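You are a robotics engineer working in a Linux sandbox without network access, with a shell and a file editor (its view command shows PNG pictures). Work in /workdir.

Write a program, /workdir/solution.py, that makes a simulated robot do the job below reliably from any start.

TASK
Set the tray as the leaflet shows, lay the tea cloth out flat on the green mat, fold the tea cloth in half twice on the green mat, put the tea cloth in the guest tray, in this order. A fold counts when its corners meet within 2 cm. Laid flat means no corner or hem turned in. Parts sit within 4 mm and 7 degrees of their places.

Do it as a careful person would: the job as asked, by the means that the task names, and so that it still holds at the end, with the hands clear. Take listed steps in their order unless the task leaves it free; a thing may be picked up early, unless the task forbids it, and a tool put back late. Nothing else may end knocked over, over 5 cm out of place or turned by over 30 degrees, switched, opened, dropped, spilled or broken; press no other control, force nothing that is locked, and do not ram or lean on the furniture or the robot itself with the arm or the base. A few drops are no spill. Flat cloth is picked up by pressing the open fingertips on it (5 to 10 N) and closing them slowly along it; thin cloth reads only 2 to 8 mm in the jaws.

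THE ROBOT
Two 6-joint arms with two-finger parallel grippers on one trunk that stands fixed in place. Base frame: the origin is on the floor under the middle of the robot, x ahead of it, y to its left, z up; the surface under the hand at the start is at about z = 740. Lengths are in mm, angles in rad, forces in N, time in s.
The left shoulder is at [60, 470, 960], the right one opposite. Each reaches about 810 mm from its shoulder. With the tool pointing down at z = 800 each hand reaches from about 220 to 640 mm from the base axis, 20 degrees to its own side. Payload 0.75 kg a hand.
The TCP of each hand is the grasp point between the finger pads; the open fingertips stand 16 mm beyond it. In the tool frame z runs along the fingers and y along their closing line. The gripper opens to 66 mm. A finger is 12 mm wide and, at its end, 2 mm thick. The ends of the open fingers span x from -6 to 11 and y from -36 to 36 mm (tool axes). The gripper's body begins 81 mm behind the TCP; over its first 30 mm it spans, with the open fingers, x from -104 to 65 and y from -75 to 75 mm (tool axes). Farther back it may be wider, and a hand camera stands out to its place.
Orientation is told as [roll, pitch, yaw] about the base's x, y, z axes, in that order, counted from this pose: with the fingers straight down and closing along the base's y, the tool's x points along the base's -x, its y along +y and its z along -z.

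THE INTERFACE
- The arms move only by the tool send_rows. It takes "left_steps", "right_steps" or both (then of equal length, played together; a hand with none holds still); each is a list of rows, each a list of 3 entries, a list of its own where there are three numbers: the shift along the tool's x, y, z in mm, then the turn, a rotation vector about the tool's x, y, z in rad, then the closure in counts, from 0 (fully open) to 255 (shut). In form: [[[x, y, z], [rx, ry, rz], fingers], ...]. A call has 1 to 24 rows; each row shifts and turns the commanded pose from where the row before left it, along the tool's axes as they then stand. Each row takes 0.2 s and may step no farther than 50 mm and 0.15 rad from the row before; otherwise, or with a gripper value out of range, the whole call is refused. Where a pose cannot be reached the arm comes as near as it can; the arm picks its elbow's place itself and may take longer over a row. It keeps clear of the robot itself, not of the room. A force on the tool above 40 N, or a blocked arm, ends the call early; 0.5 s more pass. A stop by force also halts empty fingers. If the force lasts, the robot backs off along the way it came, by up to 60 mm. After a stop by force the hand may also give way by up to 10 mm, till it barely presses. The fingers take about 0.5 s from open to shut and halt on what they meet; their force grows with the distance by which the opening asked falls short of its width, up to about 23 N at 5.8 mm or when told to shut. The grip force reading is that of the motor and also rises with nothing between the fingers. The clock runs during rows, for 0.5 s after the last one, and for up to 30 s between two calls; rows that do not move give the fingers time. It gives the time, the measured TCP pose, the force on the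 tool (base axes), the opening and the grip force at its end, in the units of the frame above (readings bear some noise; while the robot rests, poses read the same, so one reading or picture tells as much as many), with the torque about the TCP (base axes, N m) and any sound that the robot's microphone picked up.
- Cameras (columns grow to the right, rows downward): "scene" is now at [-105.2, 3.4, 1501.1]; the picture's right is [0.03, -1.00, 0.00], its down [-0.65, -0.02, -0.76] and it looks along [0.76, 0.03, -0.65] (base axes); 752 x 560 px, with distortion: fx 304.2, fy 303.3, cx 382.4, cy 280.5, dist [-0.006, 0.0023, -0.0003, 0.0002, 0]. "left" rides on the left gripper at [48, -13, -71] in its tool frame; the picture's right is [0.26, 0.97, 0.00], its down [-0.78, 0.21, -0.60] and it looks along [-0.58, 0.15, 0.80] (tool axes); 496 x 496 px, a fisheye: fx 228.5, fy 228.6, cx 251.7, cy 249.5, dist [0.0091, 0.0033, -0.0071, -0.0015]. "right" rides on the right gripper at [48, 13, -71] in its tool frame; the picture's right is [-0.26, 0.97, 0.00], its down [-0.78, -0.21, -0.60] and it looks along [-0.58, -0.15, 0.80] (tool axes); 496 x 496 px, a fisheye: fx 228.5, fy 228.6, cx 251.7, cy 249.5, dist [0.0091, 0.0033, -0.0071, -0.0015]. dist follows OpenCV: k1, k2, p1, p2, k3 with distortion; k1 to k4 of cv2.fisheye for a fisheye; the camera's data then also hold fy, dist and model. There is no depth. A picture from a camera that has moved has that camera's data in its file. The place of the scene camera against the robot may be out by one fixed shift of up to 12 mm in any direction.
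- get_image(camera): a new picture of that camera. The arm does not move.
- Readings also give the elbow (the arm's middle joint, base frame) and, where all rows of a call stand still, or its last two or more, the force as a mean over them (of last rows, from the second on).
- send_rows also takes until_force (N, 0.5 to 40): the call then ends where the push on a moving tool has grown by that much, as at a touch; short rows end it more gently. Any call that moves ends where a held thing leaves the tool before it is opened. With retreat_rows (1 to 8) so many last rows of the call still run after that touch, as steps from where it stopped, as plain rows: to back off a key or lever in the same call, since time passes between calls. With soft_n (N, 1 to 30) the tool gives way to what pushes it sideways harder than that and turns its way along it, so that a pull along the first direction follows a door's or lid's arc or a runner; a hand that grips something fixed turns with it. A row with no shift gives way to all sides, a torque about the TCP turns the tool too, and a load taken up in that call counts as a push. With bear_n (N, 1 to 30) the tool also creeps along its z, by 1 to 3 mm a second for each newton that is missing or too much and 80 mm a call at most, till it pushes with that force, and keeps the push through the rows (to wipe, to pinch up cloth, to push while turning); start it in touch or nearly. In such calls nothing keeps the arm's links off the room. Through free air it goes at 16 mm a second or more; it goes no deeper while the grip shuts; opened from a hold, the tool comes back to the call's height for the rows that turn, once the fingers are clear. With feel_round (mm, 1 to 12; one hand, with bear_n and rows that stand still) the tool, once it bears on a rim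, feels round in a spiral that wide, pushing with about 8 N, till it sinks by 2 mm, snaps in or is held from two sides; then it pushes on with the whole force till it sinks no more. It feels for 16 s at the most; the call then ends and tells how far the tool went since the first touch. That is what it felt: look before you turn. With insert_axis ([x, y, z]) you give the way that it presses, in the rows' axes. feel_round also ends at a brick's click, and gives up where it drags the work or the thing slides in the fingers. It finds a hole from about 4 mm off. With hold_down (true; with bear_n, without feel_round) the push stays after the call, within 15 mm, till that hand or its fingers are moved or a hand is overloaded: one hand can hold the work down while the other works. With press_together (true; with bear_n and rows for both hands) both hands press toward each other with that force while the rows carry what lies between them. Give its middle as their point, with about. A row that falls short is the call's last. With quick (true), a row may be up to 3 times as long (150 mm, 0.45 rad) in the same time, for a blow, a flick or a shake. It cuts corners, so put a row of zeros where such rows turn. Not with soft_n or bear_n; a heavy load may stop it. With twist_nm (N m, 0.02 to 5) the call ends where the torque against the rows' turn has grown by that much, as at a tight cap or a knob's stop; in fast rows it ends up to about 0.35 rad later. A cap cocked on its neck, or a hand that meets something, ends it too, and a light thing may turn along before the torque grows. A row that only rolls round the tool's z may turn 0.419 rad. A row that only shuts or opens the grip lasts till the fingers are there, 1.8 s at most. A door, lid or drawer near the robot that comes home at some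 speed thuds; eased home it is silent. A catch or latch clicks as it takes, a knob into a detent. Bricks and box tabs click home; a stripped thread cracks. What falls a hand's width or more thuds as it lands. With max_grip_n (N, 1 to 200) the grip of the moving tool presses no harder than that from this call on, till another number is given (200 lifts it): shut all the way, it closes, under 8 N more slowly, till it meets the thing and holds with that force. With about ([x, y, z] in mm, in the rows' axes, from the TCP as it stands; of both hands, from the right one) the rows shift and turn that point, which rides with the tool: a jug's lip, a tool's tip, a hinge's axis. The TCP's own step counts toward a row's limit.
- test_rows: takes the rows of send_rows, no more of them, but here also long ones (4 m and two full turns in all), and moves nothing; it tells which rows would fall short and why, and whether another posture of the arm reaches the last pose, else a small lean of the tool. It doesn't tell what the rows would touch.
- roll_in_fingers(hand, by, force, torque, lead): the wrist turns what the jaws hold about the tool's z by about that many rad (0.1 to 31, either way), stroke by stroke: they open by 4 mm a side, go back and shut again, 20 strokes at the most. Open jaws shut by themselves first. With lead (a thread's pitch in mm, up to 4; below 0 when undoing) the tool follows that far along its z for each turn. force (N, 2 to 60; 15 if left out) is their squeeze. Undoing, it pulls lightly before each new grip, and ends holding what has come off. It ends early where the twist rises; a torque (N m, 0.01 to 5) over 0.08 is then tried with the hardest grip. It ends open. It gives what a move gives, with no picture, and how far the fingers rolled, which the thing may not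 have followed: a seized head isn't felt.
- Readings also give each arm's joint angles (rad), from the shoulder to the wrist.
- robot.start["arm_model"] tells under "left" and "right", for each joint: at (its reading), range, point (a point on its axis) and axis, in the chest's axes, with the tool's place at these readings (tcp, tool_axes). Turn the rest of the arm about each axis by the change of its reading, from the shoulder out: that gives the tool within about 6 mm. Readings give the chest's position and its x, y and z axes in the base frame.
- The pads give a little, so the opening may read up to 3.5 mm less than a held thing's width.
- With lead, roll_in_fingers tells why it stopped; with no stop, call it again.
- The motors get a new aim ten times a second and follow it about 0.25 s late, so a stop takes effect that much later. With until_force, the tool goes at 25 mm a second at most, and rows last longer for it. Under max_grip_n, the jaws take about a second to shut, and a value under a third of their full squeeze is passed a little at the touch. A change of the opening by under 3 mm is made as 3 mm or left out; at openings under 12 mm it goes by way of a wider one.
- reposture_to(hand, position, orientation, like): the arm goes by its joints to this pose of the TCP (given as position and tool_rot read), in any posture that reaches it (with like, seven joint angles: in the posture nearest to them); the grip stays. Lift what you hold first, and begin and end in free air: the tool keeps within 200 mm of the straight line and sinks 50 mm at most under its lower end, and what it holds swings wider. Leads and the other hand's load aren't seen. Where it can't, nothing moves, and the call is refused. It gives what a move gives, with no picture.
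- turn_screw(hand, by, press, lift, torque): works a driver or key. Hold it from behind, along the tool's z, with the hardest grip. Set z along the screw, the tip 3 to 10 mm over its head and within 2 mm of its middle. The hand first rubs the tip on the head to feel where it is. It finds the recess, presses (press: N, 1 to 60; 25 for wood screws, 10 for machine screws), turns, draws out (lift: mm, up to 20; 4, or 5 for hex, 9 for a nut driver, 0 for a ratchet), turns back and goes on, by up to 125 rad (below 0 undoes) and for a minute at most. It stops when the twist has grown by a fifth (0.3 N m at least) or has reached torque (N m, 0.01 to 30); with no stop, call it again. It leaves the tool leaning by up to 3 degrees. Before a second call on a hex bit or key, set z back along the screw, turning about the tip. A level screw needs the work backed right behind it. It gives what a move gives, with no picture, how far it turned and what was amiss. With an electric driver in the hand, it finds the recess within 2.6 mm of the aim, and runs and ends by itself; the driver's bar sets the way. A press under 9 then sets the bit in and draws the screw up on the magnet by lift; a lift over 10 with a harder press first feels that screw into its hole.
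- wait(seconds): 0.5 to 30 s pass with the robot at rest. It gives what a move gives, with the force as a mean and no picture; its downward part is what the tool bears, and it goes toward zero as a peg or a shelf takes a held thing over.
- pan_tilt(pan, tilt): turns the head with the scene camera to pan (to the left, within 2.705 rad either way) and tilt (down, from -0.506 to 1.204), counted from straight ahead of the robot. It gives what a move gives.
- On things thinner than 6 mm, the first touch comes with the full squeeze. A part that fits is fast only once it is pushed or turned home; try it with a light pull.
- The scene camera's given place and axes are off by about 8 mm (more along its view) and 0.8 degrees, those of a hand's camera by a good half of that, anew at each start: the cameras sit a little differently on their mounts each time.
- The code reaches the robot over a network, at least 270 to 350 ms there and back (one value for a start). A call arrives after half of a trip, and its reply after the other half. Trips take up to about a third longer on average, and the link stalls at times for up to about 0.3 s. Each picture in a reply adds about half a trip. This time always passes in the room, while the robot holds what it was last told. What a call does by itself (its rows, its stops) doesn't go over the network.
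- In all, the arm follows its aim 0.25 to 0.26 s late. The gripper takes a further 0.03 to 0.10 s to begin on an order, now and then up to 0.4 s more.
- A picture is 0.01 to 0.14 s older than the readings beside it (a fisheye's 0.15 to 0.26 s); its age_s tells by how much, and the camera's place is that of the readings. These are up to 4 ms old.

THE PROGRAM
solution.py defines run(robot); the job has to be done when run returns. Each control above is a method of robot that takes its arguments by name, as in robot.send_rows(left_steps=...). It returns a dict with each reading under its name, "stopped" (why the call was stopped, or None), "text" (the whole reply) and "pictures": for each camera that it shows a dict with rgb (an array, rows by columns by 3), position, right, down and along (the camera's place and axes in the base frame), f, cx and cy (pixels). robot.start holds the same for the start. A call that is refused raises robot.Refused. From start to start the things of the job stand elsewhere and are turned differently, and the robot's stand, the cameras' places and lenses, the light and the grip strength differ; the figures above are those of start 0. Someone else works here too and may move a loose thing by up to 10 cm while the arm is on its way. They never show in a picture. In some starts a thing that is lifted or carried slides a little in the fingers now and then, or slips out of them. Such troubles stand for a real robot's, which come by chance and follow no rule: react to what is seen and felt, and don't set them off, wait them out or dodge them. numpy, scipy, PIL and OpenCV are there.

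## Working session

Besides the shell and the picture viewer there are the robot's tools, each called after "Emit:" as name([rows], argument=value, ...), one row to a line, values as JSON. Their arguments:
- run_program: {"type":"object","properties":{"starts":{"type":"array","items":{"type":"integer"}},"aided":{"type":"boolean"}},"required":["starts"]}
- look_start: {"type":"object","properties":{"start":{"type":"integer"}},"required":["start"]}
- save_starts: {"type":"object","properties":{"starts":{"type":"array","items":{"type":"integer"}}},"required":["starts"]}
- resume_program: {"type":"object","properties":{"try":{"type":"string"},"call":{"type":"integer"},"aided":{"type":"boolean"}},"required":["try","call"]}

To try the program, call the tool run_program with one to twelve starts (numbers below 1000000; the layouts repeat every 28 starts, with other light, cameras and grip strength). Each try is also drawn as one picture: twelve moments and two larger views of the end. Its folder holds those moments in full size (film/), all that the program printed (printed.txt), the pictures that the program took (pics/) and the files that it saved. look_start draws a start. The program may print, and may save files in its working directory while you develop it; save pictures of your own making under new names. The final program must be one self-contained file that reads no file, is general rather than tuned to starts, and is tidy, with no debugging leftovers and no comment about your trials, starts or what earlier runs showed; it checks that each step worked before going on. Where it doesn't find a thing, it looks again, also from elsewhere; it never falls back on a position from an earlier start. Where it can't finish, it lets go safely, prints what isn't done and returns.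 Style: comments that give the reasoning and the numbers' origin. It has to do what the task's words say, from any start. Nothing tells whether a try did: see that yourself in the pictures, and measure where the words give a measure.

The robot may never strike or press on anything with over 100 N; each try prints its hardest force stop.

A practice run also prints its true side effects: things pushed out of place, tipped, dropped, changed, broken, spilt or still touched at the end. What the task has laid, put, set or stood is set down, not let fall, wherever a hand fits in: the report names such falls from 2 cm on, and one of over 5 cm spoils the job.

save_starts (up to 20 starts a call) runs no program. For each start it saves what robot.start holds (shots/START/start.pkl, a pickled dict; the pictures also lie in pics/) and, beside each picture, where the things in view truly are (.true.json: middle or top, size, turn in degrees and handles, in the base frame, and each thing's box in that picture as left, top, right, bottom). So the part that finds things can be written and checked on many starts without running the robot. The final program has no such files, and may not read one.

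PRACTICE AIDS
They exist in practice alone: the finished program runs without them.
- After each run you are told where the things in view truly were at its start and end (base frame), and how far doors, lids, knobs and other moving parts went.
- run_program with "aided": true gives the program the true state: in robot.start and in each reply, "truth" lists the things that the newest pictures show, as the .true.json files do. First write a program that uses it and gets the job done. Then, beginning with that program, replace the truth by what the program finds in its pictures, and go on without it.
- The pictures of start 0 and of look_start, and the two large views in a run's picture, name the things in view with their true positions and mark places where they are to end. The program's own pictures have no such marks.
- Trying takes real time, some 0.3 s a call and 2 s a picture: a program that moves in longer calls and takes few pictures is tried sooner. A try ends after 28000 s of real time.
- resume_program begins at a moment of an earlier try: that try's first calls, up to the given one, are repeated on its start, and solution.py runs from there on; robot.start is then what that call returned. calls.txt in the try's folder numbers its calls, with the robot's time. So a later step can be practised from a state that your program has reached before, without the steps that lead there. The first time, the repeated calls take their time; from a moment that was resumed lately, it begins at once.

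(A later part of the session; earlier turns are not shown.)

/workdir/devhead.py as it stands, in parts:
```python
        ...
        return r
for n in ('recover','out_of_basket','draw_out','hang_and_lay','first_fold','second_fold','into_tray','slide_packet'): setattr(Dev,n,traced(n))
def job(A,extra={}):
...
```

Emit:
run_program(starts=[115,122,127,135,112,119,123,130,131,133,136,137], aided=true)

```text
start 115: the program ran to its end; ended at 849 s after 446 calls; force stops 0; side effects: none; picture: runs/112_start115/film.png
truly, at the start (base frame, mm): drip bowl middle [553.0, 397.0, 755.0], turned 155.0 degrees; tea mug middle [676.0, 148.0, 777.0], turned 90.0 degrees; tea infuser middle [548.0, 145.0, 764.0], turned -12.0 degrees; mug lid middle [628.0, 264.0, 754.0], turned 179.0 degrees; tea cloth middle [368.0, 229.0, 760.0], its own corners [[285.0, 303.0, 750.0], [307.0, 134.0, 749.0], [441.0, 147.0, 745.0], [439.0, 325.0, 745.0]], 32% lying open; green mat top [465.0, -70.0, 740.0], turned -90.0 degrees; tray top [413.0, -400.0, 746.0], turned -90.0 degrees; bamboo basket middle [369.0, 230.0, 755.0], turned -85.0 degrees; guest tray middle [460.0, -400.0, 748.0], turned 180.0 degrees
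truly, at the end (base frame, mm): drip bowl middle [558.0, -352.0, 761.0], turned 68.0 degrees; tea mug middle [560.0, -449.0, 783.0], turned 4.0 degrees; tea infuser middle [559.0, -451.0, 804.0], turned -85.0 degrees; mug lid middle [559.0, -451.0, 836.0], turned 93.0 degrees; tea cloth middle [392.0, -99.0, 748.0], its own corners [[445.0, -177.0, 743.0], [446.0, -173.0, 742.0], [444.0, -189.0, 741.0], [455.0, -178.0, 743.0]], 28% lying open; green mat top [465.0, -70.0, 740.0], turned -90.0 degrees; tray top [414.0, -400.0, 746.0], turned -90.0 degrees; guest tray middle [461.0, -400.0, 748.0], turned -180.0 degrees

start 122: the program ran to its end; ended at 915 s after 489 calls; force stops 0; side effects: none; picture: runs/112_start122/film.png
truly, at the start (base frame, mm): drip bowl middle [519.0, 467.0, 755.0], turned -16.0 degrees; tea mug middle [593.0, 157.0, 777.0], turned -140.0 degrees; tea infuser middle [598.0, 364.0, 764.0], turned 37.0 degrees; mug lid middle [761.0, 400.0, 754.0], turned -138.0 degrees; tea cloth middle [400.0, 280.0, 760.0], its own corners [[373.0, 387.0, 750.0], [295.0, 236.0, 749.0], [413.0, 171.0, 745.0], [513.0, 318.0, 745.0]], 32% lying open; green mat top [465.0, 30.0, 740.0], turned -90.0 degrees; tray top [413.0, -300.0, 746.0], turned -90.0 degrees; bamboo basket middle [401.0, 279.0, 755.0], turned -120.0 degrees
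truly, at the end (base frame, mm): drip bowl middle [545.0, -233.0, 761.0], turned -103.0 degrees; tea mug middle [552.0, -329.0, 783.0], turned 166.0 degrees; tea infuser middle [553.0, -328.0, 804.0], turned -62.0 degrees; mug lid middle [553.0, -328.0, 836.0], turned 161.0 degrees; tea cloth middle [443.0, 10.0, 742.0], its own corners [[589.0, 172.0, 741.0], [293.0, 153.0, 748.0], [302.0, -143.0, 741.0], [597.0, -126.0, 747.0]], 100% lying open; green mat top [465.0, 30.0, 740.0], turned -90.0 degrees; tray top [402.0, -294.0, 746.0], turned -85.0 degrees; red tin middle [410.0, -970.0, 750.0], turned -90.0 degrees; bamboo basket middle [418.0, 308.0, 755.0], turned -119.0 degrees

start 127: the program ran to its end; ended at 890 s after 472 calls; force stops 0; side effects: none; picture: runs/112_start127/film.png
truly, at the start (base frame, mm): drip bowl middle [635.0, 261.0, 755.0], turned -1.0 degrees; tea mug middle [575.0, 130.0, 777.0], turned 51.0 degrees; tea infuser middle [479.0, 59.0, 764.0], turned -107.0 degrees; mug lid middle [546.0, 344.0, 754.0], turned -176.0 degrees; tea cloth middle [347.0, 253.0, 760.0], its own corners [[271.0, 333.0, 750.0], [277.0, 163.0, 749.0], [412.0, 164.0, 745.0], [427.0, 341.0, 745.0]], 32% lying open; green mat top [415.0, -120.0, 740.0], turned -90.0 degrees; tray top [363.0, -450.0, 746.0], turned -90.0 degrees; bamboo basket middle [348.0, 253.0, 755.0], turned -90.0 degrees; guest tray middle [410.0, -450.0, 748.0], turned 180.0 degrees
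truly, at the end (base frame, mm): drip bowl middle [511.0, -402.0, 761.0], turned -74.0 degrees; tea mug middle [511.0, -497.0, 783.0], turned -27.0 degrees; tea infuser middle [511.0, -496.0, 804.0], turned -144.0 degrees; mug lid middle [511.0, -495.0, 836.0], turned 88.0 degrees; tea cloth middle [401.0, -102.0, 746.0], its own corners [[468.0, -177.0, 745.0], [459.0, -172.0, 742.0], [453.0, -190.0, 741.0], [453.0, -182.0, 741.0]], 28% lying open; green mat top [415.0, -120.0, 740.0], turned -90.0 degrees; tray top [365.0, -449.0, 746.0], turned -90.0 degrees; guest tray middle [412.0, -450.0, 748.0], turned 180.0 degrees

start 135: the program ran to its end; ended at 303 s after 201 calls; force stops 0; side effects: none; picture: runs/112_start135/film.png
truly, at the start (base frame, mm): drip bowl middle [554.0, 92.0, 755.0], turned 110.0 degrees; tea mug middle [648.0, 218.0, 777.0], turned 12.0 degrees; tea infuser middle [456.0, 315.0, 764.0], turned -173.0 degrees; mug lid middle [652.0, 98.0, 754.0], turned -1.0 degrees; tea cloth middle [355.0, 78.0, 760.0], its own corners [[276.0, 155.0, 750.0], [290.0, -14.0, 749.0], [425.0, -7.0, 745.0], [431.0, 171.0, 745.0]], 33% lying open; green mat top [415.0, -170.0, 740.0], turned -90.0 degrees; tray top [363.0, -500.0, 746.0], turned -90.0 degrees; guest tray leaflet middle [696.0, -227.0, 873.0], turned -89.0 degrees; bamboo basket middle [356.0, 79.0, 755.0], turned -87.0 degrees; guest tray middle [410.0, -500.0, 748.0], turned -180.0 degrees
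truly, at the end (base frame, mm): drip bowl middle [509.0, -452.0, 761.0], turned 10.0 degrees; tea mug middle [736.0, 189.0, 777.0], turned 7.0 degrees; tea infuser middle [456.0, 315.0, 764.0], turned -173.0 degrees; mug lid middle [400.0, -121.0, 754.0], turned 5.0 degrees; tea cloth middle [355.0, 78.0, 760.0], its own corners [[276.0, 155.0, 750.0], [290.0, -14.0, 749.0], [425.0, -7.0, 745.0], [431.0, 171.0, 745.0]], 33% lying open; green mat top [415.0, -170.0, 740.0], turned -90.0 degrees; tray top [363.0, -500.0, 746.0], turned -90.0 degrees; guest tray middle [410.0, -500.0, 748.0], turned -180.0 degrees

start 112: the program ran to its end; ended at 744 s after 295 calls; force stops 0; side effects: none; picture: runs/112_start112/film.png
truly, at the start (base frame, mm): drip bowl middle [538.0, 494.0, 755.0], turned 112.0 degrees; tea mug middle [589.0, 247.0, 777.0], turned 169.0 degrees; tea infuser middle [747.0, 346.0, 764.0], turned 168.0 degrees; mug lid middle [633.0, 352.0, 754.0], turned -1.0 degrees; tea cloth middle [417.0, 321.0, 760.0], its own corners [[359.0, 416.0, 750.0], [331.0, 248.0, 749.0], [463.0, 222.0, 745.0], [513.0, 392.0, 745.0]], 32% lying open; green mat top [465.0, 30.0, 740.0], turned -90.0 degrees; tray top [413.0, -300.0, 746.0], turned -90.0 degrees; bamboo basket middle [418.0, 321.0, 755.0], turned -102.0 degrees
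truly, at the end (base frame, mm): drip bowl middle [538.0, 494.0, 755.0], turned 112.0 degrees; tea mug middle [589.0, 246.0, 777.0], turned 169.0 degrees; tea infuser middle [747.0, 346.0, 764.0], turned 168.0 degrees; mug lid middle [633.0, 352.0, 754.0], turned -1.0 degrees; tea cloth middle [406.0, -76.0, 746.0], its own corners [[472.0, -149.0, 744.0], [473.0, -143.0, 742.0], [453.0, -162.0, 752.0], [455.0, -151.0, 744.0]], 27% lying open; green mat top [465.0, 30.0, 740.0], turned -90.0 degrees; tray top [413.0, -300.0, 746.0], turned -90.0 degrees; bamboo basket middle [419.0, 321.0, 755.0], turned -102.0 degrees; red tin middle [410.0, -970.0, 750.0], turned -90.0 degrees

start 119: the program ran to its end; ended at 592 s after 235 calls; force stops 0; side effects: none; picture: runs/112_start119/film.png
truly, at the start (base frame, mm): drip bowl middle [593.0, 142.0, 755.0], turned 101.0 degrees; tea mug middle [664.0, 329.0, 777.0], turned -117.0 degrees; tea infuser middle [692.0, 202.0, 764.0], turned -79.0 degrees; mug lid middle [588.0, 232.0, 754.0], turned 9.0 degrees; tea cloth middle [436.0, 280.0, 760.0], its own corners [[367.0, 367.0, 750.0], [358.0, 197.0, 749.0], [493.0, 186.0, 745.0], [523.0, 361.0, 745.0]], 32% lying open; green mat top [515.0, -70.0, 740.0], turned -90.0 degrees; tray top [463.0, -400.0, 746.0], turned -90.0 degrees; guest tray middle [510.0, -400.0, 748.0], turned 180.0 degrees
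truly, at the end (base frame, mm): drip bowl middle [593.0, 142.0, 755.0], turned 101.0 degrees; tea mug middle [664.0, 329.0, 777.0], turned -117.0 degrees; tea infuser middle [692.0, 202.0, 764.0], turned -79.0 degrees; mug lid middle [588.0, 232.0, 754.0], turned 9.0 degrees; tea cloth middle [448.0, -392.0, 752.0], its own corners [[503.0, -313.0, 755.0], [501.0, -313.0, 751.0], [519.0, -318.0, 760.0], [507.0, -307.0, 758.0]], 28% lying open; green mat top [515.0, -70.0, 740.0], turned -90.0 degrees; tray top [463.0, -400.0, 746.0], turned -90.0 degrees; guest tray middle [510.0, -400.0, 748.0], turned -180.0 degrees

start 123: the program ran to its end; ended at 688 s after 278 calls; force stops 0; side effects: none; picture: runs/112_start123/film.png
truly, at the start (base frame, mm): drip bowl middle [723.0, 344.0, 755.0], turned 81.0 degrees; tea mug middle [667.0, 259.0, 777.0], turned -24.0 degrees; tea infuser middle [546.0, 242.0, 764.0], turned 86.0 degrees; mug lid middle [548.0, 343.0, 754.0], turned -177.0 degrees; tea cloth middle [393.0, 220.0, 760.0], its own corners [[330.0, 311.0, 750.0], [310.0, 142.0, 749.0], [444.0, 122.0, 745.0], [485.0, 295.0, 745.0]], 32% lying open; green mat top [465.0, -70.0, 740.0], turned -90.0 degrees; tray top [413.0, -400.0, 746.0], turned -90.0 degrees; bamboo basket middle [394.0, 220.0, 755.0], turned -99.0 degrees
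truly, at the end (base frame, mm): drip bowl middle [723.0, 344.0, 755.0], turned 81.0 degrees; tea mug middle [667.0, 259.0, 777.0], turned -24.0 degrees; tea infuser middle [546.0, 242.0, 764.0], turned 86.0 degrees; mug lid middle [548.0, 343.0, 754.0], turned -177.0 degrees; tea cloth middle [419.0, -77.0, 747.0], its own corners [[478.0, -228.0, 741.0], [555.0, 47.0, 741.0], [338.0, 64.0, 770.0], [320.0, -198.0, 741.0]], 66% lying open; green mat top [465.0, -70.0, 740.0], turned -90.0 degrees; tray top [413.0, -400.0, 746.0], turned -90.0 degrees; guest tray middle [460.0, -400.0, 748.0], turned -180.0 degrees

start 130: the program ran to its end; ended at 593 s after 248 calls; force stops 0; side effects: none; picture: runs/112_start130/film.png
truly, at the start (base frame, mm): drip bowl middle [587.0, 402.0, 755.0], turned -148.0 degrees; tea mug middle [741.0, 437.0, 777.0], turned -61.0 degrees; tea infuser middle [753.0, 345.0, 764.0], turned 76.0 degrees; mug lid middle [627.0, 505.0, 754.0], turned -81.0 degrees; tea cloth middle [397.0, 379.0, 760.0], its own corners [[301.0, 433.0, 750.0], [359.0, 273.0, 749.0], [487.0, 315.0, 745.0], [446.0, 488.0, 745.0]], 32% lying open; green mat top [465.0, 30.0, 740.0], turned -90.0 degrees; tray top [413.0, -300.0, 746.0], turned -90.0 degrees; bamboo basket middle [399.0, 380.0, 755.0], turned -72.0 degrees; guest tray middle [460.0, -300.0, 748.0], turned -180.0 degrees
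truly, at the end (base frame, mm): drip bowl middle [587.0, 402.0, 755.0], turned -148.0 degrees; tea mug middle [741.0, 437.0, 777.0], turned -61.0 degrees; tea infuser middle [753.0, 345.0, 764.0], turned 76.0 degrees; mug lid middle [627.0, 505.0, 754.0], turned -81.0 degrees; tea cloth middle [404.0, -299.0, 750.0], its own corners [[476.0, -233.0, 748.0], [474.0, -234.0, 747.0], [475.0, -231.0, 749.0], [471.0, -215.0, 747.0]], 28% lying open; green mat top [465.0, 30.0, 740.0], turned -90.0 degrees; tray top [413.0, -300.0, 746.0], turned -90.0 degrees; bamboo basket middle [399.0, 380.0, 755.0], turned -72.0 degrees; red tin middle [410.0, -970.0, 750.0], turned -90.0 degrees

start 131: the program ran to its end; ended at 800 s after 302 calls; force stops 0; side effects: none; picture: runs/112_start131/film.png
truly, at the start (base frame, mm): drip bowl middle [602.0, 160.0, 755.0], turned -167.0 degrees; tea mug middle [502.0, 350.0, 777.0], turned -171.0 degrees; tea infuser middle [739.0, 307.0, 764.0], turned -92.0 degrees; mug lid middle [629.0, 262.0, 754.0], turned 152.0 degrees; tea cloth middle [367.0, 185.0, 760.0], its own corners [[289.0, 263.0, 750.0], [301.0, 93.0, 749.0], [435.0, 99.0, 745.0], [444.0, 276.0, 745.0]], 32% lying open; green mat top [465.0, -70.0, 740.0], turned -90.0 degrees; tray top [413.0, -400.0, 746.0], turned -90.0 degrees; bamboo basket middle [368.0, 185.0, 755.0], turned -88.0 degrees
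truly, at the end (base frame, mm): drip bowl middle [602.0, 160.0, 755.0], turned -167.0 degrees; tea mug middle [502.0, 350.0, 777.0], turned -171.0 degrees; tea infuser middle [739.0, 307.0, 764.0], turned -92.0 degrees; mug lid middle [629.0, 262.0, 754.0], turned 152.0 degrees; tea cloth middle [485.0, -50.0, 742.0], its own corners [[637.0, -204.0, 741.0], [627.0, 63.0, 753.0], [350.0, 97.0, 747.0], [339.0, -199.0, 741.0]], 97% lying open; green mat top [465.0, -70.0, 740.0], turned -90.0 degrees; tray top [413.0, -400.0, 746.0], turned -90.0 degrees; guest tray middle [460.0, -400.0, 748.0], turned 180.0 degrees

start 133: the program ran to its end; ended at 709 s after 268 calls; force stops 0; side effects: none; picture: runs/112_start133/film.png
truly, at the start (base frame, mm): drip bowl middle [590.0, 265.0, 755.0], turned -100.0 degrees; tea mug middle [434.0, 448.0, 777.0], turned 85.0 degrees; tea infuser middle [701.0, 356.0, 764.0], turned -9.0 degrees; mug lid middle [588.0, 361.0, 754.0], turned -70.0 degrees; tea cloth middle [378.0, 235.0, 760.0], its own corners [[308.0, 321.0, 750.0], [303.0, 151.0, 749.0], [438.0, 143.0, 745.0], [464.0, 318.0, 745.0]], 32% lying open; green mat top [465.0, -70.0, 740.0], turned -90.0 degrees; tray top [413.0, -400.0, 746.0], turned -90.0 degrees; bamboo basket middle [379.0, 236.0, 755.0], turned -94.0 degrees; guest tray middle [460.0, -400.0, 748.0], turned -180.0 degrees
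truly, at the end (base frame, mm): drip bowl middle [590.0, 265.0, 755.0], turned -100.0 degrees; tea mug middle [434.0, 448.0, 777.0], turned 85.0 degrees; tea infuser middle [701.0, 356.0, 764.0], turned -9.0 degrees; mug lid middle [588.0, 361.0, 754.0], turned -70.0 degrees; tea cloth middle [397.0, -387.0, 752.0], its own corners [[470.0, -316.0, 747.0], [437.0, -311.0, 764.0], [452.0, -310.0, 753.0], [454.0, -310.0, 747.0]], 28% lying open; green mat top [465.0, -70.0, 740.0], turned -90.0 degrees; tray top [413.0, -400.0, 746.0], turned -90.0 degrees; guest tray middle [460.0, -400.0, 748.0], turned -180.0 degrees

start 136: the program ran to its end; ended at 624 s after 260 calls; force stops 0; side effects: none; picture: runs/112_start136/film.png
truly, at the start (base frame, mm): drip bowl middle [728.0, 397.0, 755.0], turned 101.0 degrees; tea mug middle [568.0, 178.0, 777.0], turned 24.0 degrees; tea infuser middle [676.0, 296.0, 764.0], turned -57.0 degrees; mug lid middle [553.0, 285.0, 754.0], turned -164.0 degrees; tea cloth middle [382.0, 172.0, 760.0], its own corners [[317.0, 261.0, 750.0], [302.0, 92.0, 749.0], [436.0, 76.0, 745.0], [472.0, 250.0, 745.0]], 32% lying open; green mat top [465.0, -70.0, 740.0], turned -90.0 degrees; tray top [413.0, -400.0, 746.0], turned -90.0 degrees; bamboo basket middle [383.0, 172.0, 755.0], turned -97.0 degrees; guest tray middle [460.0, -400.0, 748.0], turned -180.0 degrees
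truly, at the end (base frame, mm): drip bowl middle [728.0, 397.0, 755.0], turned 101.0 degrees; tea mug middle [568.0, 178.0, 777.0], turned 24.0 degrees; tea infuser middle [676.0, 296.0, 764.0], turned -57.0 degrees; mug lid middle [553.0, 285.0, 754.0], turned -164.0 degrees; tea cloth middle [397.0, -390.0, 752.0], its own corners [[447.0, -305.0, 755.0], [451.0, -314.0, 748.0], [464.0, -315.0, 754.0], [459.0, -305.0, 754.0]], 28% lying open; green mat top [465.0, -70.0, 740.0], turned -90.0 degrees; tray top [413.0, -400.0, 746.0], turned -90.0 degrees; guest tray middle [460.0, -400.0, 748.0], turned -180.0 degrees

start 137: the program ran to its end; ended at 753 s after 305 calls; force stops 0; side effects: none; picture: runs/112_start137/film.png
truly, at the start (base frame, mm): drip bowl middle [509.0, 240.0, 755.0], turned 133.0 degrees; tea mug middle [536.0, 127.0, 777.0], turned -98.0 degrees; tea infuser middle [650.0, 199.0, 764.0], turned -20.0 degrees; mug lid middle [432.0, 384.0, 754.0], turned 50.0 degrees; tea cloth middle [347.0, 158.0, 760.0], its own corners [[271.0, 238.0, 750.0], [278.0, 68.0, 749.0], [413.0, 70.0, 745.0], [426.0, 248.0, 745.0]], 32% lying open; green mat top [415.0, -120.0, 740.0], turned -90.0 degrees; tray top [363.0, -450.0, 746.0], turned -90.0 degrees; bamboo basket middle [348.0, 158.0, 755.0], turned -90.0 degrees; guest tray middle [410.0, -450.0, 748.0], turned 180.0 degrees
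truly, at the end (base frame, mm): drip bowl middle [509.0, 240.0, 755.0], turned 133.0 degrees; tea mug middle [536.0, 127.0, 777.0], turned -98.0 degrees; tea infuser middle [650.0, 199.0, 764.0], turned -20.0 degrees; mug lid middle [432.0, 384.0, 754.0], turned 50.0 degrees; tea cloth middle [392.0, -94.0, 747.0], its own corners [[470.0, -146.0, 745.0], [427.0, -168.0, 755.0], [439.0, -175.0, 763.0], [434.0, -165.0, 753.0]], 29% lying open; green mat top [415.0, -120.0, 740.0], turned -90.0 degrees; tray top [363.0, -450.0, 746.0], turned -90.0 degrees; guest tray middle [410.0, -450.0, 748.0], turned 180.0 degrees
```

```bash
cd /workdir; python3 t54.py 112; for s in 115 122 127 135 112 119 123 130 131 133 136 137; do echo "== $s"; grep -h "trying again\|DONE\|SET\|Error\|Trouble:\|STOP" runs/112_start$s/out.txt | cut -c1-260; done
```

```text
112_start112
  laid      261 far top-bot [-1 -7  1] near top-bot [-2  5  8] [2.2, 32.3] 
  shut      272 far top-bot [ 0 -7  1] near top-bot [  2 -15   5] [2.2, 2.4] ('tip->', array([-20,  -8,  -6]), array([-22,   7, -11]))
  foot      280 far top-bot [-1 -6  2] near top-bot [17  1  2] [464.7 -75.5  -1.6] 
  down      284 rel bottom [ 0 -5] [-26  -4] [-38 -11] z [ 3  7 20 24] [2.4, 2.4] ('tipR', array([-31,  14,  11]))
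  S_second  295 rel bottom [-1 -6] [-18  -8] [-20 -19] z [ 2  4  4 12] box 161 166 
112_start115
  laid      412 far top-bot [-2 -5  3] near top-bot [-2 13 -2] [2.2, 31.7] 
  shut      423 far top-bot [-3 -5  3] near top-bot [ 5 -6 10] [2.2, 2.5] ('tip->', array([-27, -12,   1]), array([-32,  -6,  -9]))
  foot      431 far top-bot [-3 -6  3] near top-bot [ 7 12  6] [ 454.  -100.1   -1.6] 
  down      435 rel bottom [-2 -2] [-5 -4] [-13 -17] z [ 4  9 27 24] [2.2, 2.5] ('tipR', array([-18,  15,   9]))
  S_second  446 rel bottom [-1 -4] [ 9 -5] [ -2 -16] z [2 3 3 1] box 155 166 
112_start119
  laid      148 far top-bot [ 2 -4  6] near top-bot [3 2 4] [2.6, 31.9] 
  shut      159 far top-bot [ 1 -4  6] near top-bot [ 5 -6  8] [2.6, 2.9] ('tip->', array([-21,  -9,  -6]), array([-26,  -3, -14]))
  foot      167 far top-bot [ 0 -4  5] near top-bot [11  9  5] [497.5 -95.7  -1.6] 
  down      171 rel bottom [0 0] [-8 -5] [-21 -15] z [ 1 11 23 13] [2.6, 3.2] ('tipR', array([-22,  13,   6]))
  S_second  183 rel bottom [ 0 -2] [ 3 -7] [ -9 -18] z [ 4 10 14 16] box 162 165 
  S_slide_  206 rel bottom [3 1] [7 5] [19 -6] z [ 5 10 13 14] box 178 155 
  stowed    219 rel bottom [2 0] [6 5] [17 -5] z [12 15 18 20] [60.6, 2.6] 
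  S_into_t  223 rel bottom [2 0] [6 6] [18 -5] z [11 15 18 20] box 167 161 
  S_into_t  235 rel bottom [2 0] [6 6] [18 -5] z [11 15 18 20] box 167 161 
112_start122
112_start123
112_start127
  laid      426 far top-bot [ 16 -35   3] near top-bot [2 3 0] [2.2, 31.7] 
  shut      437 far top-bot [ 14 -33   3] near top-bot [2 3 1] [2.2, 2.0] ('tip->', array([  5, -11, -11]), array([  3, -14, -12]))
  shut      449 far top-bot [ 12 -26   4] near top-bot [ 0 -4  8] [2.2, 2.4] ('tip->', array([-24, -16,  -6]), array([-24, -12, -14]))
  foot      457 far top-bot [ 8 -5  2] near top-bot [7 7 7] [461.8 -96.5  -1.6] 
  down      461 rel bottom [ 9 -5] [-13 -12] [-22 -21] z [ 3  7 21 18] [2.2, 2.6] ('tipR', array([-28,  11,   7]))
  S_second  472 rel bottom [ 9 -5] [ -6 -10] [ -6 -18] z [2 5 1 1] box 160 165 
112_start130
  laid      155 far top-bot [ 1 -2  1] near top-bot [1 5 0] [2.2, 32.0] 
  shut      166 far top-bot [ 1 -3  1] near top-bot [ 5 -4  8] [2.2, 2.5] ('tip->', array([-20,  -9,  -6]), array([-25,  -5, -14]))
  foot      174 far top-bot [ 1 -2  1] near top-bot [7 9 3] [467.3 -72.3  -1.6] 
  down      178 rel bottom [ 2 -3] [-17   1] [-20 -11] z [ 1  3 24 21] [2.3, 2.3] ('tipR', array([-26,  16,  15]))
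  S_second  189 rel bottom [ 2 -3] [13  2] [ 0 -6] z [1 3 1 9] box 158 159 
  S_slide_  214 rel bottom [3 2] [-1 16] [4 1] z [1 3 1 5] box 169 162 
  stowed    226 rel bottom [1 3] [-10  19] [-1  6] z [ 7  9 17 17] [60.7, 2.5] 
  S_into_t  230 rel bottom [1 3] [-10  19] [-1  6] z [ 7  9 17 17] box 161 166 
  S_slide_  246 rel bottom [2 1] [-3 19] [1 3] z [7 8 7 9] box 163 170 
  S_slide_  248 rel bottom [2 1] [-3 19] [1 3] z [7 8 7 9] box 163 170 
112_start131
112_start133
  laid      195 far top-bot [-2  0  8] near top-bot [14 27 -3] [2.2, 32.5] 
  shut      206 far top-bot [-2  1  8] near top-bot [16 17 14] [2.2, 3.4] ('tip->', array([0, 3, 6]), array([-16, -14,  -8]))
  foot      214 far top-bot [-2  2  8] near top-bot [-1 34  7] [466.4 -65.1  -1.6] 
  down      218 rel bottom [-3  2] [-14  11] [-20 -22] z [ 2 10 20 10] [2.4, 3.2] ('tipR', array([-18,   9,  12]))
  S_second  229 rel bottom [-2  3] [ 6 18] [ -2 -15] z [ 1  8 14  6] box 157 161 
  S_slide_  251 rel bottom [-1 -2] [-19   5] [14  3] z [ 1  7 11  3] box 166 160 
  stowed    264 rel bottom [-3 -1] [-18  -2] [15 -8] z [ 7 13 24  7] [58.4, 7.6] 
  S_into_t  268 rel bottom [-2  0] [-17  -1] [16 -6] z [ 7 13 24  7] box 154 163 
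112_start135
112_start136
  laid      172 far top-bot [10  0  2] near top-bot [14 -8  3] [2.2, 32.1] 
  shut      183 far top-bot [10  0  3] near top-bot [16 -6 -4] [2.4, 2.4] ('tip->', array([-13, -13, -10]), array([-29,  -7,  -6]))
  foot      191 far top-bot [11  0  3] near top-bot [ 15   6 -14] [466.3 -79.   -1.5] 
  down      196 rel bottom [11  2] [-2 -1] [ -7 -15] z [ 1  8 15 25] [2.4, 2.4] ('tipR', array([-19,  15,  11]))
  S_second  207 rel bottom [11  1] [  6 -10] [  4 -14] z [2 3 4 7] box 155 163 
  S_slide_  231 rel bottom [-1 11] [11  6] [14  4] z [2 3 3 6] box 174 159 
  stowed    244 rel bottom [-5  9] [8 8] [12 -3] z [ 8 15 14 14] [61.2, 3.2] 
  S_into_t  248 rel bottom [-4  9] [8 9] [13 -1] z [ 8 15 14 14] box 163 159 
  S_into_t  260 rel bottom [-4  9] [8 9] [13 -1] z [ 8 15 14 14] box 163 159 
112_start137
  laid      271 far top-bot [-27 -26  10] near top-bot [-24 -22  -3] [2.3, 32.3] 
  shut      282 far top-bot [-29 -26  10] near top-bot [-25 -13   2] [2.3, 2.3] ('tip->', array([-28, -13,  -7]), array([-3,  0, -9]))
  foot      290 far top-bot [-37 -20   8] near top-bot [  8 -14  21] [461.2 -88.   -1.7] 
  down      294 rel bottom [-38 -20] [-36 -22] [-53  -8] z [ 5 15 22 13] [2.3, 2.3] ('tipR', array([-42,   1,   9]))
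  S_second  305 rel bottom [-36 -19] [-31 -29] [-43 -22] z [ 5 13 23 15] box 154 167 
== 115
[103] trying again: a finger has met the tea mug's rim
[303] SET 462.20 {'drip bowl': ([-2.4, 0.2, 0.0], 0), 'tea mug': ([-0.9, 0.2, 0.0], 0), 'tea infuser': ([-2.0, -1.6, 0.0], 0), 'mug lid': ([-0.6, -0.3, -1.0], 0)} []
    J.fold_and_stow(); P('DONE',gaps(),local(J.tray,J.survey().place)-COMPARTMENT)
    if _time.time()-T0>LIMIT: raise TimeoutError
TimeoutError
== 122
[104] trying again: the drip bowl has tipped in the fingers
[317] STOP stopped in row 11 (right hand): the held thing left the tool; the commanded pose is now the measured one
[317] trying again: a move was stopped in row 11 (right hand): the held thing left the tool
[356] SET 532.90 {'drip bowl': ([0.4, 0.3, 0.0], 0), 'tea mug': ([-0.7, 0.9, 0.0], 0), 'tea infuser': ([0.5, 1.4, 0.0], 0), 'mug lid': ([-0.3, -0.0, -1.0], 0)} []
    J.fold_and_stow(); P('DONE',gaps(),local(J.tray,J.survey().place)-COMPARTMENT)
    if _time.time()-T0>LIMIT: raise TimeoutError
TimeoutError
== 127
[70] trying again: a finger has met the drip bowl's rim
[104] trying again: the drip bowl has tipped in the fingers
[152] trying again: a finger has met the tea mug's rim
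[322] SET 507.70 {'drip bowl': ([-0.8, -0.9, 0.0], 0), 'tea mug': ([-0.9, 1.1, 0.0], 0), 'tea infuser': ([-1.9, 2.3, 0.0], 0), 'mug lid': ([-1.9, 0.8, -1.0], 0)} []
    J.fold_and_stow(); P('DONE',gaps(),local(J.tray,J.survey().place)-COMPARTMENT)
    if _time.time()-T0>LIMIT: raise TimeoutError
TimeoutError
== 135
[96] trying again: the tea mug is out of reach
[183] trying again: there is no room on the mat for the tea mug
[187] trying again: there is no room on the mat for the tea mug
[191] trying again: there is no room on the mat for the tea mug
[195] trying again: there is no room on the mat for the tea mug
[199] trying again: there is no room on the mat for the tea mug
<run_path>.Trouble: the tea mug is not in its place
== 112
[89] STOP stopped in row 4 (right hand): the force on the tool changed by as much as was asked; the commanded pose now l
[135] STOP stopped in row 4 (right hand): the force on the tool changed by as much as was asked; the commanded pose now l
[189] STOP stopped in row 3 (left hand): the force on the tool changed by as much as was asked; the commanded pose now li
    J.fold_and_stow(); P('DONE',gaps(),local(J.tray,J.survey().place)-COMPARTMENT)
    if _time.time()-T0>LIMIT: raise TimeoutError
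TimeoutError
== 119
[235] DONE [2, 16, 7, 19, 17, 8] [-1.5  1.5]
== 123
[57] STOP stopped in row 8 (right hand): the held thing left the tool; the commanded pose is now the measured one
[106] STOP stopped in row 8 (right hand): the held thing left the tool; the commanded pose is now the measured one
[112] STOP stopped in row 1 (left hand): the force on the tool changed by as much as was asked; the commanded pose now li
[137] STOP stopped in row 5 (right hand): the force on the tool changed by as much as was asked; the commanded pose now l
[163] STOP stopped in row 10 (right hand): the force on the tool changed by as much as was asked; the commanded pose now 
[186] STOP stopped in row 2 (left hand): the force on the tool changed by as much as was asked; the commanded pose now li
    J.fold_and_stow(); P('DONE',gaps(),local(J.tray,J.survey().place)-COMPARTMENT)
    if _time.time()-T0>LIMIT: raise TimeoutError
TimeoutError
== 130
[220] STOP stopped in row 13 (right hand): the held thing left the tool; the commanded pose is now the measured one
[248] DONE [2, 16, 19, 3, 2, 19] [-1.7 -5.4]
== 131
[203] STOP stopped in row 8 (right hand): the held thing left the tool; the commanded pose is now the measured one
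    J.fold_and_stow(); P('DONE',gaps(),local(J.tray,J.survey().place)-COMPARTMENT)
    if _time.time()-T0>LIMIT: raise TimeoutError
TimeoutError
== 133
[57] STOP stopped in row 5 (right hand): the force on the tool changed by as much as was asked; the commanded pose now l
    J.fold_and_stow(); P('DONE',gaps(),local(J.tray,J.survey().place)-COMPARTMENT)
    if _time.time()-T0>LIMIT: raise TimeoutError
TimeoutError
== 136
[260] DONE [10, 11, 12, 13, 20, 12] [-5.6  3.6]
== 137
[97] STOP stopped in row 7 (right hand): the force on the tool changed by as much as was asked; the commanded pose now l
[134] trying again: a corner of the tea cloth is not where it was
[172] STOP stopped in row 6 (right hand): the force on the tool changed by as much as was asked; the commanded pose now l
    J.fold_and_stow(); P('DONE',gaps(),local(J.tray,J.survey().place)-COMPARTMENT)
    if _time.time()-T0>LIMIT: raise TimeoutError
TimeoutError
```

```bash
cd /workdir; for s in 112 123 131 137 122; do echo "== $s"; grep -h "SURVEY\|> [hdomfs]\|left':" runs/112_start$s/out.txt | grep -v "> stroke\|> seat" | sed -e 's/\[\[.*\]\] //' -e 's/SURVEY //' -e 's/hang_and_lay/H/' | cut -c1-120; done
```

```text
== 112
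[30] in t 48 area 0.28 box 164 186 0.32 791.00 [170, 177, 156, 135, 220, 232]
[30] > out_of_basket
[51] out_of_basket t 99 area 0.54 box 248 289 0.54 780.00 [283, 135, 174, 238, 203, 350]
[51] > H True True {'left': [273.0, 178.0], 'right': [457.0, -36.0]}
[74] H t 159 area 0.88 lack 3.7 0.93 764.00 [285, 299, 294, 256, 409, 392]
[74] > H True True {'left': [308.0, -129.0], 'right': [558.0, -167.0]}
[101] H t 232 area 0.80 box 285 303 0.84 774.00 [271, 282, 301, 219, 405, 348]
[101] > H True True {'left': [555.0, 211.0], 'right': [305.0, 108.0]}
[122] H t 292 area 0.78 box 289 299 0.82 769.00 [277, 299, 291, 207, 405, 348]
[122] > H True False {'left': [325.0, -128.0], 'right': [520.0, -193.0]}
[148] H t 368 area 0.72 box 270 304 0.76 782.00 [241, 272, 301, 205, 376, 335]
[148] > H True True {'left': [312.0, -92.0], 'right': [582.0, -76.0]}
[173] H t 430 area 0.91 lack 2.8 0.95 755.00 [295, 281, 284, 272, 409, 391]
[173] > H True True {'left': [308.0, -133.0], 'right': [591.0, -139.0]}
[202] H t 514 area 0.85 lack 5.1 0.88 767.00 [264, 270, 280, 281, 392, 383]
[212] stroke t 540 area 0.93 lack 2.0 0.97 758.00 [295, 277, 291, 287, 414, 400]
[222] stroke t 564 area 0.96 lack 0.4 1.00 750.00 [299, 294, 296, 292, 418, 417]
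[222] > first_fold
[247] {'left': np.float64(3.660638270718394), 'right': np.float64(-6.848932994101972)}
[261] > second_fold
[295] second_fold t 743 area 0.25 box 161 166 0.27 761.00 [6, 11, 17, 28, 23, 20]
== 123
[30] in t 46 area 0.28 box 163 182 0.32 791.00 [170, 178, 156, 135, 221, 232]
[30] > out_of_basket
[48] out_of_basket t 100 area 0.57 box 268 280 0.57 788.00 [277, 126, 204, 259, 213, 364]
[48] > H True True {'left': [269.0, 38.0], 'right': [486.0, -123.0]}
[70] H t 155 area 0.70 box 276 272 0.70 782.00 [282, 273, 231, 200, 361, 341]
[70] > H True True {'left': [327.0, 60.0], 'right': [347.0, -214.0]}
[97] H t 212 area 0.72 box 286 263 0.76 768.00 [281, 243, 224, 203, 345, 329]
[97] > H True False {'left': [545.0, 70.0], 'right': [328.0, 53.0]}
[126] H t 276 area 0.67 box 243 292 0.69 779.00 [182, 197, 241, 268, 329, 304]
[126] > H True False {'left': [311.0, 53.0], 'right': [321.0, -101.0]}
[149] H t 337 area 0.50 box 228 237 0.54 784.00 [195, 200, 232, 163, 316, 230]
[149] > H True False {'left': [532.0, 5.0], 'right': [329.0, 15.0]}
[174] H t 399 area 0.70 box 258 280 0.69 775.00 [276, 265, 173, 198, 319, 335]
[174] > H True True {'left': [330.0, 63.0], 'right': [322.0, -206.0]}
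[196] H t 458 area 0.76 lack 8.5 0.79 764.00 [285, 271, 215, 205, 356, 340]
[203] stroke t 479 area 0.80 lack 7.1 0.83 763.00 [281, 288, 234, 245, 408, 332]
[213] stroke t 504 area 0.90 lack 2.9 0.92 760.00 [288, 295, 254, 273, 403, 382]
[220] stroke t 524 area 0.90 lack 2.9 0.93 758.00 [287, 295, 255, 275, 409, 378]
[228] stroke t 545 area 0.90 lack 2.8 0.93 756.00 [286, 294, 256, 275, 409, 377]
[234] stroke t 565 area 0.91 lack 2.5 0.94 756.00 [288, 294, 259, 275, 412, 378]
[234] > H True True {'left': [307.0, 68.0], 'right': [323.0, -228.0]}
[255] H t 622 area 0.75 box 251 296 0.77 768.00 [296, 270, 197, 236, 355, 356]
[255] > H True True {'left': [333.0, 60.0], 'right': [314.0, -213.0]}
[278] H t 686 area 0.64 box 234 284 0.66 770.00 [286, 263, 161, 218, 324, 339]
== 131
[30] in t 46 area 0.28 box 164 182 0.32 791.00 [170, 177, 156, 134, 220, 232]
[30] > out_of_basket
[47] out_of_basket t 99 area 0.52 box 280 245 0.52 786.00 [287, 158, 190, 219, 243, 339]
[50] > make_room (np.float64(-272.28808587288376), np.float64(77.71191412711626)) [370. 182.   0.]
[52] room t 115 area 0.57 box 285 259 0.57 787.00 [291, 155, 213, 223, 251, 348]
[52] > H True True {'left': [239.0, 21.0], 'right': [494.0, -103.0]}
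[77] H t 175 area 0.81 box 284 288 0.84 769.00 [253, 297, 279, 235, 380, 370]
[77] > H True True {'left': [598.0, 62.0], 'right': [325.0, 59.0]}
[98] H t 236 area 0.90 box 295 297 0.91 766.00 [248, 294, 288, 283, 404, 382]
[98] > H True True {'left': [603.0, 50.0], 'right': [304.0, 57.0]}
[130] H t 319 area 0.83 lack 5.9 0.85 768.00 [272, 248, 285, 270, 406, 352]
[130] > H True True {'left': [570.0, 14.0], 'right': [301.0, 52.0]}
[155] H t 390 area 0.88 lack 4.7 0.92 761.00 [263, 275, 301, 256, 404, 368]
[164] stroke t 413 area 0.88 lack 4.0 0.92 760.00 [261, 281, 294, 263, 402, 374]
[170] stroke t 433 area 0.87 lack 4.4 0.90 758.00 [255, 286, 286, 271, 384, 392]
[179] stroke t 456 area 0.88 lack 4.1 0.92 758.00 [264, 291, 288, 280, 425, 367]
[186] stroke t 477 area 0.89 lack 3.5 0.92 756.00 [262, 288, 289, 278, 399, 391]
[193] stroke t 498 area 0.86 lack 4.4 0.90 760.00 [265, 290, 281, 281, 426, 360]
[193] > H False True {'left': [587.0, 87.0], 'right': [591.0, -188.0]}
[219] H t 570 area 0.84 lack 5.7 0.89 762.00 [233, 277, 295, 279, 406, 359]
[225] stroke t 590 area 0.85 lack 4.8 0.90 756.00 [256, 285, 284, 275, 386, 391]
[234] stroke t 614 area 0.89 lack 4.4 0.94 756.00 [263, 290, 294, 280, 427, 368]
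[241] stroke t 634 area 0.86 lack 4.4 0.91 755.00 [258, 287, 286, 277, 392, 391]
[249] stroke t 656 area 0.87 lack 4.7 0.91 758.00 [263, 287, 291, 278, 425, 363]
[256] stroke t 677 area 0.87 lack 4.3 0.90 755.00 [259, 288, 285, 276, 393, 390]
[256] > H True True {'left': [328.0, -182.0], 'right': [614.0, -190.0]}
[281] H t 740 area 0.86 box 293 296 0.90 761.00 [263, 292, 279, 252, 396, 370]
[281] > H False True {'left': [583.0, 78.0], 'right': [606.0, -194.0]}
[302] H t 799 area 0.94 lack 2.3 0.97 757.00 [267, 296, 298, 279, 416, 389]
== 137
[30] in t 45 area 0.29 box 165 181 0.32 791.00 [170, 178, 155, 135, 220, 233]
[30] > out_of_basket
[51] out_of_basket t 99 area 0.59 box 288 268 0.59 779.00 [275, 153, 169, 228, 194, 357]
[51] > H True True {'left': [222.0, 11.0], 'right': [446.0, -168.0]}
[85] H t 181 area 0.70 box 257 280 0.75 776.00 [280, 186, 203, 244, 360, 262]
[85] > H True True {'left': [493.0, 2.0], 'right': [236.0, -4.0]}
[108] H t 244 area 0.68 box 273 282 0.70 778.00 [219, 183, 219, 261, 349, 268]
[108] > H False True {'left': [445.0, 27.0], 'right': [527.0, -228.0]}
[129] H t 301 area 0.77 box 290 277 0.81 780.00 [271, 212, 231, 272, 393, 290]
[129] > H False True {'left': [557.0, 3.0], 'right': [552.0, -276.0]}
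[138] recover t 320 area 0.77 box 290 278 0.81 780.00 [271, 212, 231, 272, 393, 290]
[138] > H False True {'left': [556.0, 3.0], 'right': [551.0, -277.0]}
[161] H t 380 area 0.79 box 290 289 0.83 761.00 [262, 224, 237, 279, 389, 312]
[161] > H True True {'left': [328.0, -4.0], 'right': [300.0, -252.0]}
[184] H t 441 area 0.82 box 298 272 0.85 761.00 [275, 238, 246, 211, 366, 319]
[184] > H True True {'left': [552.0, 29.0], 'right': [273.0, -12.0]}
[211] H t 512 area 0.71 box 250 296 0.76 770.00 [283, 242, 242, 170, 353, 310]
[211] > H False True {'left': [485.0, -17.0], 'right': [489.0, -292.0]}
[235] H t 572 area 0.89 lack 4.3 0.93 765.00 [273, 273, 272, 247, 417, 330]
[245] stroke t 597 area 0.95 lack 1.6 0.98 755.00 [285, 279, 285, 282, 417, 382]
[245] > first_fold
[258] {'left': np.float64(6.033284384098522), 'right': np.float64(1.3561697930013423)}
[271] > second_fold
[305] second_fold t 752 area 0.26 box 154 167 0.29 766.00 [48, 11, 41, 14, 42, 8]
== 122
[358] in t 534 area 0.28 box 164 186 0.32 791.00 [170, 178, 156, 135, 220, 233]
[358] > out_of_basket
[375] out_of_basket t 590 area 0.35 box 155 292 0.36 803.00 [264, 120, 77, 206, 71, 326]
[375] > draw_out True
[396] draw_out t 642 area 0.43 box 178 329 0.43 782.00 [282, 109, 86, 251, 47, 359]
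[399] > make_room (np.float64(-172.82585808921158), np.float64(153.17414191078842)) [400.  278.    2.6]
[401] room t 659 area 0.42 box 177 331 0.43 782.00 [282, 115, 95, 251, 47, 366]
[401] > H False True {'left': [539.0, 134.0], 'right': [523.0, -154.0]}
[422] H t 722 area 0.61 box 290 285 0.61 775.00 [294, 39, 213, 282, 229, 243]
[422] > H True True {'left': [356.0, -32.0], 'right': [625.0, -141.0]}
[444] H t 786 area 0.91 lack 2.7 0.95 757.00 [288, 295, 280, 280, 410, 398]
[444] > H True True {'left': [321.0, -152.0], 'right': [602.0, -161.0]}
[473] H t 871 area 0.84 lack 5.3 0.88 773.00 [244, 287, 299, 285, 405, 382]
[481] stroke t 893 area 0.94 lack 1.2 0.99 754.00 [290, 297, 302, 291, 416, 418]
[489] stroke t 914 area 0.96 lack 0.6 1.00 749.00 [297, 295, 298, 296, 426, 413]
```

```bash
cd /workdir; sed -n '1,400p' runs/112_start135/out.txt | grep -v SNAP | sed -n '14,90p' | cut -c1-220
```

```text
[58] > seat t 88 drip bowl
[61] > take t 94 right drip bowl
[64] measure drip bowl (1.0, 0.02) true [ 401.  -123.5  740. ] tilt 0 guess [ 7.  -0.5  0. ] seen (array([-0.5, -0.2, -0.5]), 0) 71
[72] grip right 55.00 tilt 0.01 in hand [ 1.  -2.1 13.9] part [ 402.  -124.5  740. ] 0
[72] > carry t 110 right drip bowl
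[74] measure drip bowl (6.0, 0.02) true [ 402.  -124.5  740. ] tilt 0 guess [-1.8  1.2 -0.5] seen (array([-0.3,  0.9, -0.6]), 0) 71
[76] grip right 55.00 tilt 0.00 in hand [ 0.9 -2.  14.3] part [ 402.  -124.5  747. ] 0
[78] grip right 55.00 tilt 0.01 in hand [-0.4 -0.3 15.4] part [ 511.3 -453.1  768. ] 1
[80] measure drip bowl (6.0, 0.02) true [ 512.3 -454.1  768.5] tilt 1 guess [-2.   2.3  0.6] seen (array([-0.8,  0.1,  2.4]), 0) 54
[87] release right F [-1.6 -1.3  7.4] off [-1.2 -0.9  0. ] 1 777.00
[91] measure drip bowl (5.0, 0.05) true [ 509.3 -456.1  746. ] tilt 0 guess [1.4 0.8 0. ] seen (array([-0.2, -0.3,  0.1]), 1) 68
[93] survey {'drip bowl': ([-0.0, -0.0, 0.0], 0), 'tea mug': ([11.0, -1.0, 0.0], 0), 'tea infuser': ([11.0, -1.0, 0.0], 0), 'mug lid': ([5.0, -3.0, 0.0], 0)}
[93] > relay t 138 left tea mug
[93] > take t 138 left tea mug
[96] measure tea mug (1.0, 0.02) true [739.5 183.8 740. ] tilt 0 guess [-76.7  28.    0. ] seen None 0
[96] > recover t 145 the tea mug is out of reach
[96] trying again: the tea mug is out of reach
[101] survey {'drip bowl': ([-0.0, -0.0, 0.0], 0), 'tea mug': ([8.0, -1.0, 0.0], 0), 'tea infuser': ([11.0, -1.0, 0.0], 0), 'mug lid': ([5.0, -3.0, 0.0], 0)}
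[101] > relay t 155 left mug lid
[101] > take t 155 left mug lid
[105] measure mug lid (1.0, 0.02) true [655.1  93.2 740. ] tilt 0 guess [ 4.9 -3.2  0. ] seen (array([-1.1,  0.4, -1.1]), 1) 46
[112] grip left 14.70 tilt 0.77 in hand [13.9 -0.8  8.3] part [656.1  94.2 740. ] 0
[112] > carry t 173 left mug lid
[114] measure mug lid (6.0, 0.02) true [656.1  94.2 740. ] tilt 0 guess [-0.8  1.4 -1. ] seen None 28
[116] grip left 14.70 tilt 0.76 in hand [13.9 -1.3  8.9] part [654.1  96.2 740. ] 1
[118] grip left 14.70 tilt 0.78 in hand [15.7 -0.8  8.1] part [ 403.  -121.5  761. ] 1
[120] measure mug lid (6.0, 0.02) true [ 403.  -121.5  761.5] tilt 1 guess [ 0.4  0.6 -0.5] seen None 19
[122] release left F [ 0.1 -0.4  1.8] off [-1.  -1.5 -1. ] 2 770.00
[127] survey {'drip bowl': ([-0.0, -0.0, 0.0], 0), 'tea mug': ([8.0, -1.0, 0.0], 0), 'tea infuser': ([11.0, 0.0, 0.0], 0), 'mug lid': ([5.0, -0.0, 0.0], 0)}
[127] > relay t 197 left mug lid
[127] > take t 197 left mug lid
[131] measure mug lid (1.0, 0.02) true [ 399.  -121.5  740. ] tilt 0 guess [ 5.  -0.5  0. ] seen (array([-0.8,  1.8, -0.2]), 0) 36
[140] grip left 14.70 tilt 0.56 in hand [10.2 -0.1 11.9] part [ 400.  -121.5  740. ] 0
[140] > carry t 218 left mug lid
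[142] measure mug lid (6.0, 0.02) true [ 400.  -121.5  740. ] tilt 0 guess [-1.1  2.1 -0.2] seen None 18
[144] grip left 14.70 tilt 0.55 in hand [10.  -0.1 12.1] part [ 400.  -119.5  742. ] 1
[146] grip left 14.70 tilt 0.56 in hand [10.1  0.8 11.6] part [ 402.  -121.5  753. ] 0
[148] measure mug lid (6.0, 0.02) true [ 402.  -121.5  754. ] tilt 0 guess [-1.1  1.6 -0.4] seen None 22
[150] release left F [-2.6  4.   0.7] off [ 3.  -2.5  3. ] 0 772.00
[155] survey {'drip bowl': ([-0.0, -0.0, 0.0], 0), 'tea mug': ([9.0, -2.0, 0.0], 0), 'tea infuser': ([12.0, -0.0, 0.0], 0), 'mug lid': ([5.0, -0.0, 0.0], 0)}
[155] > relay t 238 left mug lid
[155] > take t 238 left mug lid
[159] measure mug lid (1.0, 0.02) true [ 403.  -123.5  740. ] tilt 0 guess [ 5.  -0.5  0. ] seen (array([-0.8,  1.4, -0.2]), 0) 42
[168] grip left 14.70 tilt 0.60 in hand [11.5 -0.3 12.7] part [ 404.  -124.5  740. ] 0
[168] > carry t 259 left mug lid
[170] measure mug lid (6.0, 0.02) true [ 404.  -124.5  740.5] tilt 0 guess [-1.2  2.9 -1. ] seen None 11
[172] grip left 14.70 tilt 0.59 in hand [11.6 -0.2 12.9] part [ 403.  -122.5  742. ] 1
[174] grip left 14.70 tilt 0.60 in hand [10.6 -0.1 12.4] part [ 403.  -122.5  751. ] 1
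[176] measure mug lid (6.0, 0.02) true [ 403.  -122.5  751.5] tilt 1 guess [-1.7  3.1 -1. ] seen None 12
[178] release left F [-3.1  4.9  0.2] off [ 2.  -4.5  5. ] 1 774.00
[183] survey {'drip bowl': ([-0.0, -0.0, 0.0], 0), 'tea mug': ([8.0, -3.0, 0.0], 0), 'tea infuser': ([11.0, 0.0, 0.0], 0), 'mug lid': ([6.0, -1.0, 0.0], 0)}
[183] > recover t 279 there is no room on the mat for the tea mug
[183] trying again: there is no room on the mat for the tea mug
[187] survey {'drip bowl': ([-0.0, -0.0, 0.0], 0), 'tea mug': ([4.0, -4.0, 0.0], 0), 'tea infuser': ([11.0, 0.0, 0.0], 0), 'mug lid': ([6.0, -1.0, 0.0], 0)}
[187] > recover t 284 there is no room on the mat for the tea mug
[187] trying again: there is no room on the mat for the tea mug
[191] survey {'drip bowl': ([-0.0, -0.0, 0.0], 0), 'tea mug': ([10.0, -2.0, 0.0], 0), 'tea infuser': ([11.0, 0.0, 0.0], 0), 'mug lid': ([6.0, -1.0, 0.0], 0)}
[191] > recover t 289 there is no room on the mat for the tea mug
[191] trying again: there is no room on the mat for the tea mug
[195] survey {'drip bowl': ([-0.0, -0.0, 0.0], 0), 'tea mug': ([8.0, -2.0, 0.0], 0), 'tea infuser': ([11.0, 0.0, 0.0], 0), 'mug lid': ([6.0, -1.0, 0.0], 0)}
[195] > recover t 293 there is no room on the mat for the tea mug
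[195] trying again: there is no room on the mat for the tea mug
[199] survey {'drip bowl': ([-0.0, -0.0, 0.0], 0), 'tea mug': ([8.0, -3.0, 0.0], 0), 'tea infuser': ([11.0, 0.0, 0.0], 0), 'mug lid': ([6.0, -0.0, 0.0], 0)}
[199] > recover t 298 there is no room on the mat for the tea mug
[199] trying again: there is no room on the mat for the tea mug
[201] Traceback (most recent call last):
  File "solution.py", line 2577, in go
    try: f(Rec(robot))
         ~^^^^^^^^^^^^
  File "solution.py", line 2706, in run
    K=setting(A); K.set_tray(); A.park(); A.look('scene')
                  ~~~~~~~~~~^^
  File "solution.py", line 1429, in set_tray
    raise Trouble("the %s is not in its place" % part.name)
<run_path>.Trouble: the tea mug is not in its place

[201] real 379.03
```

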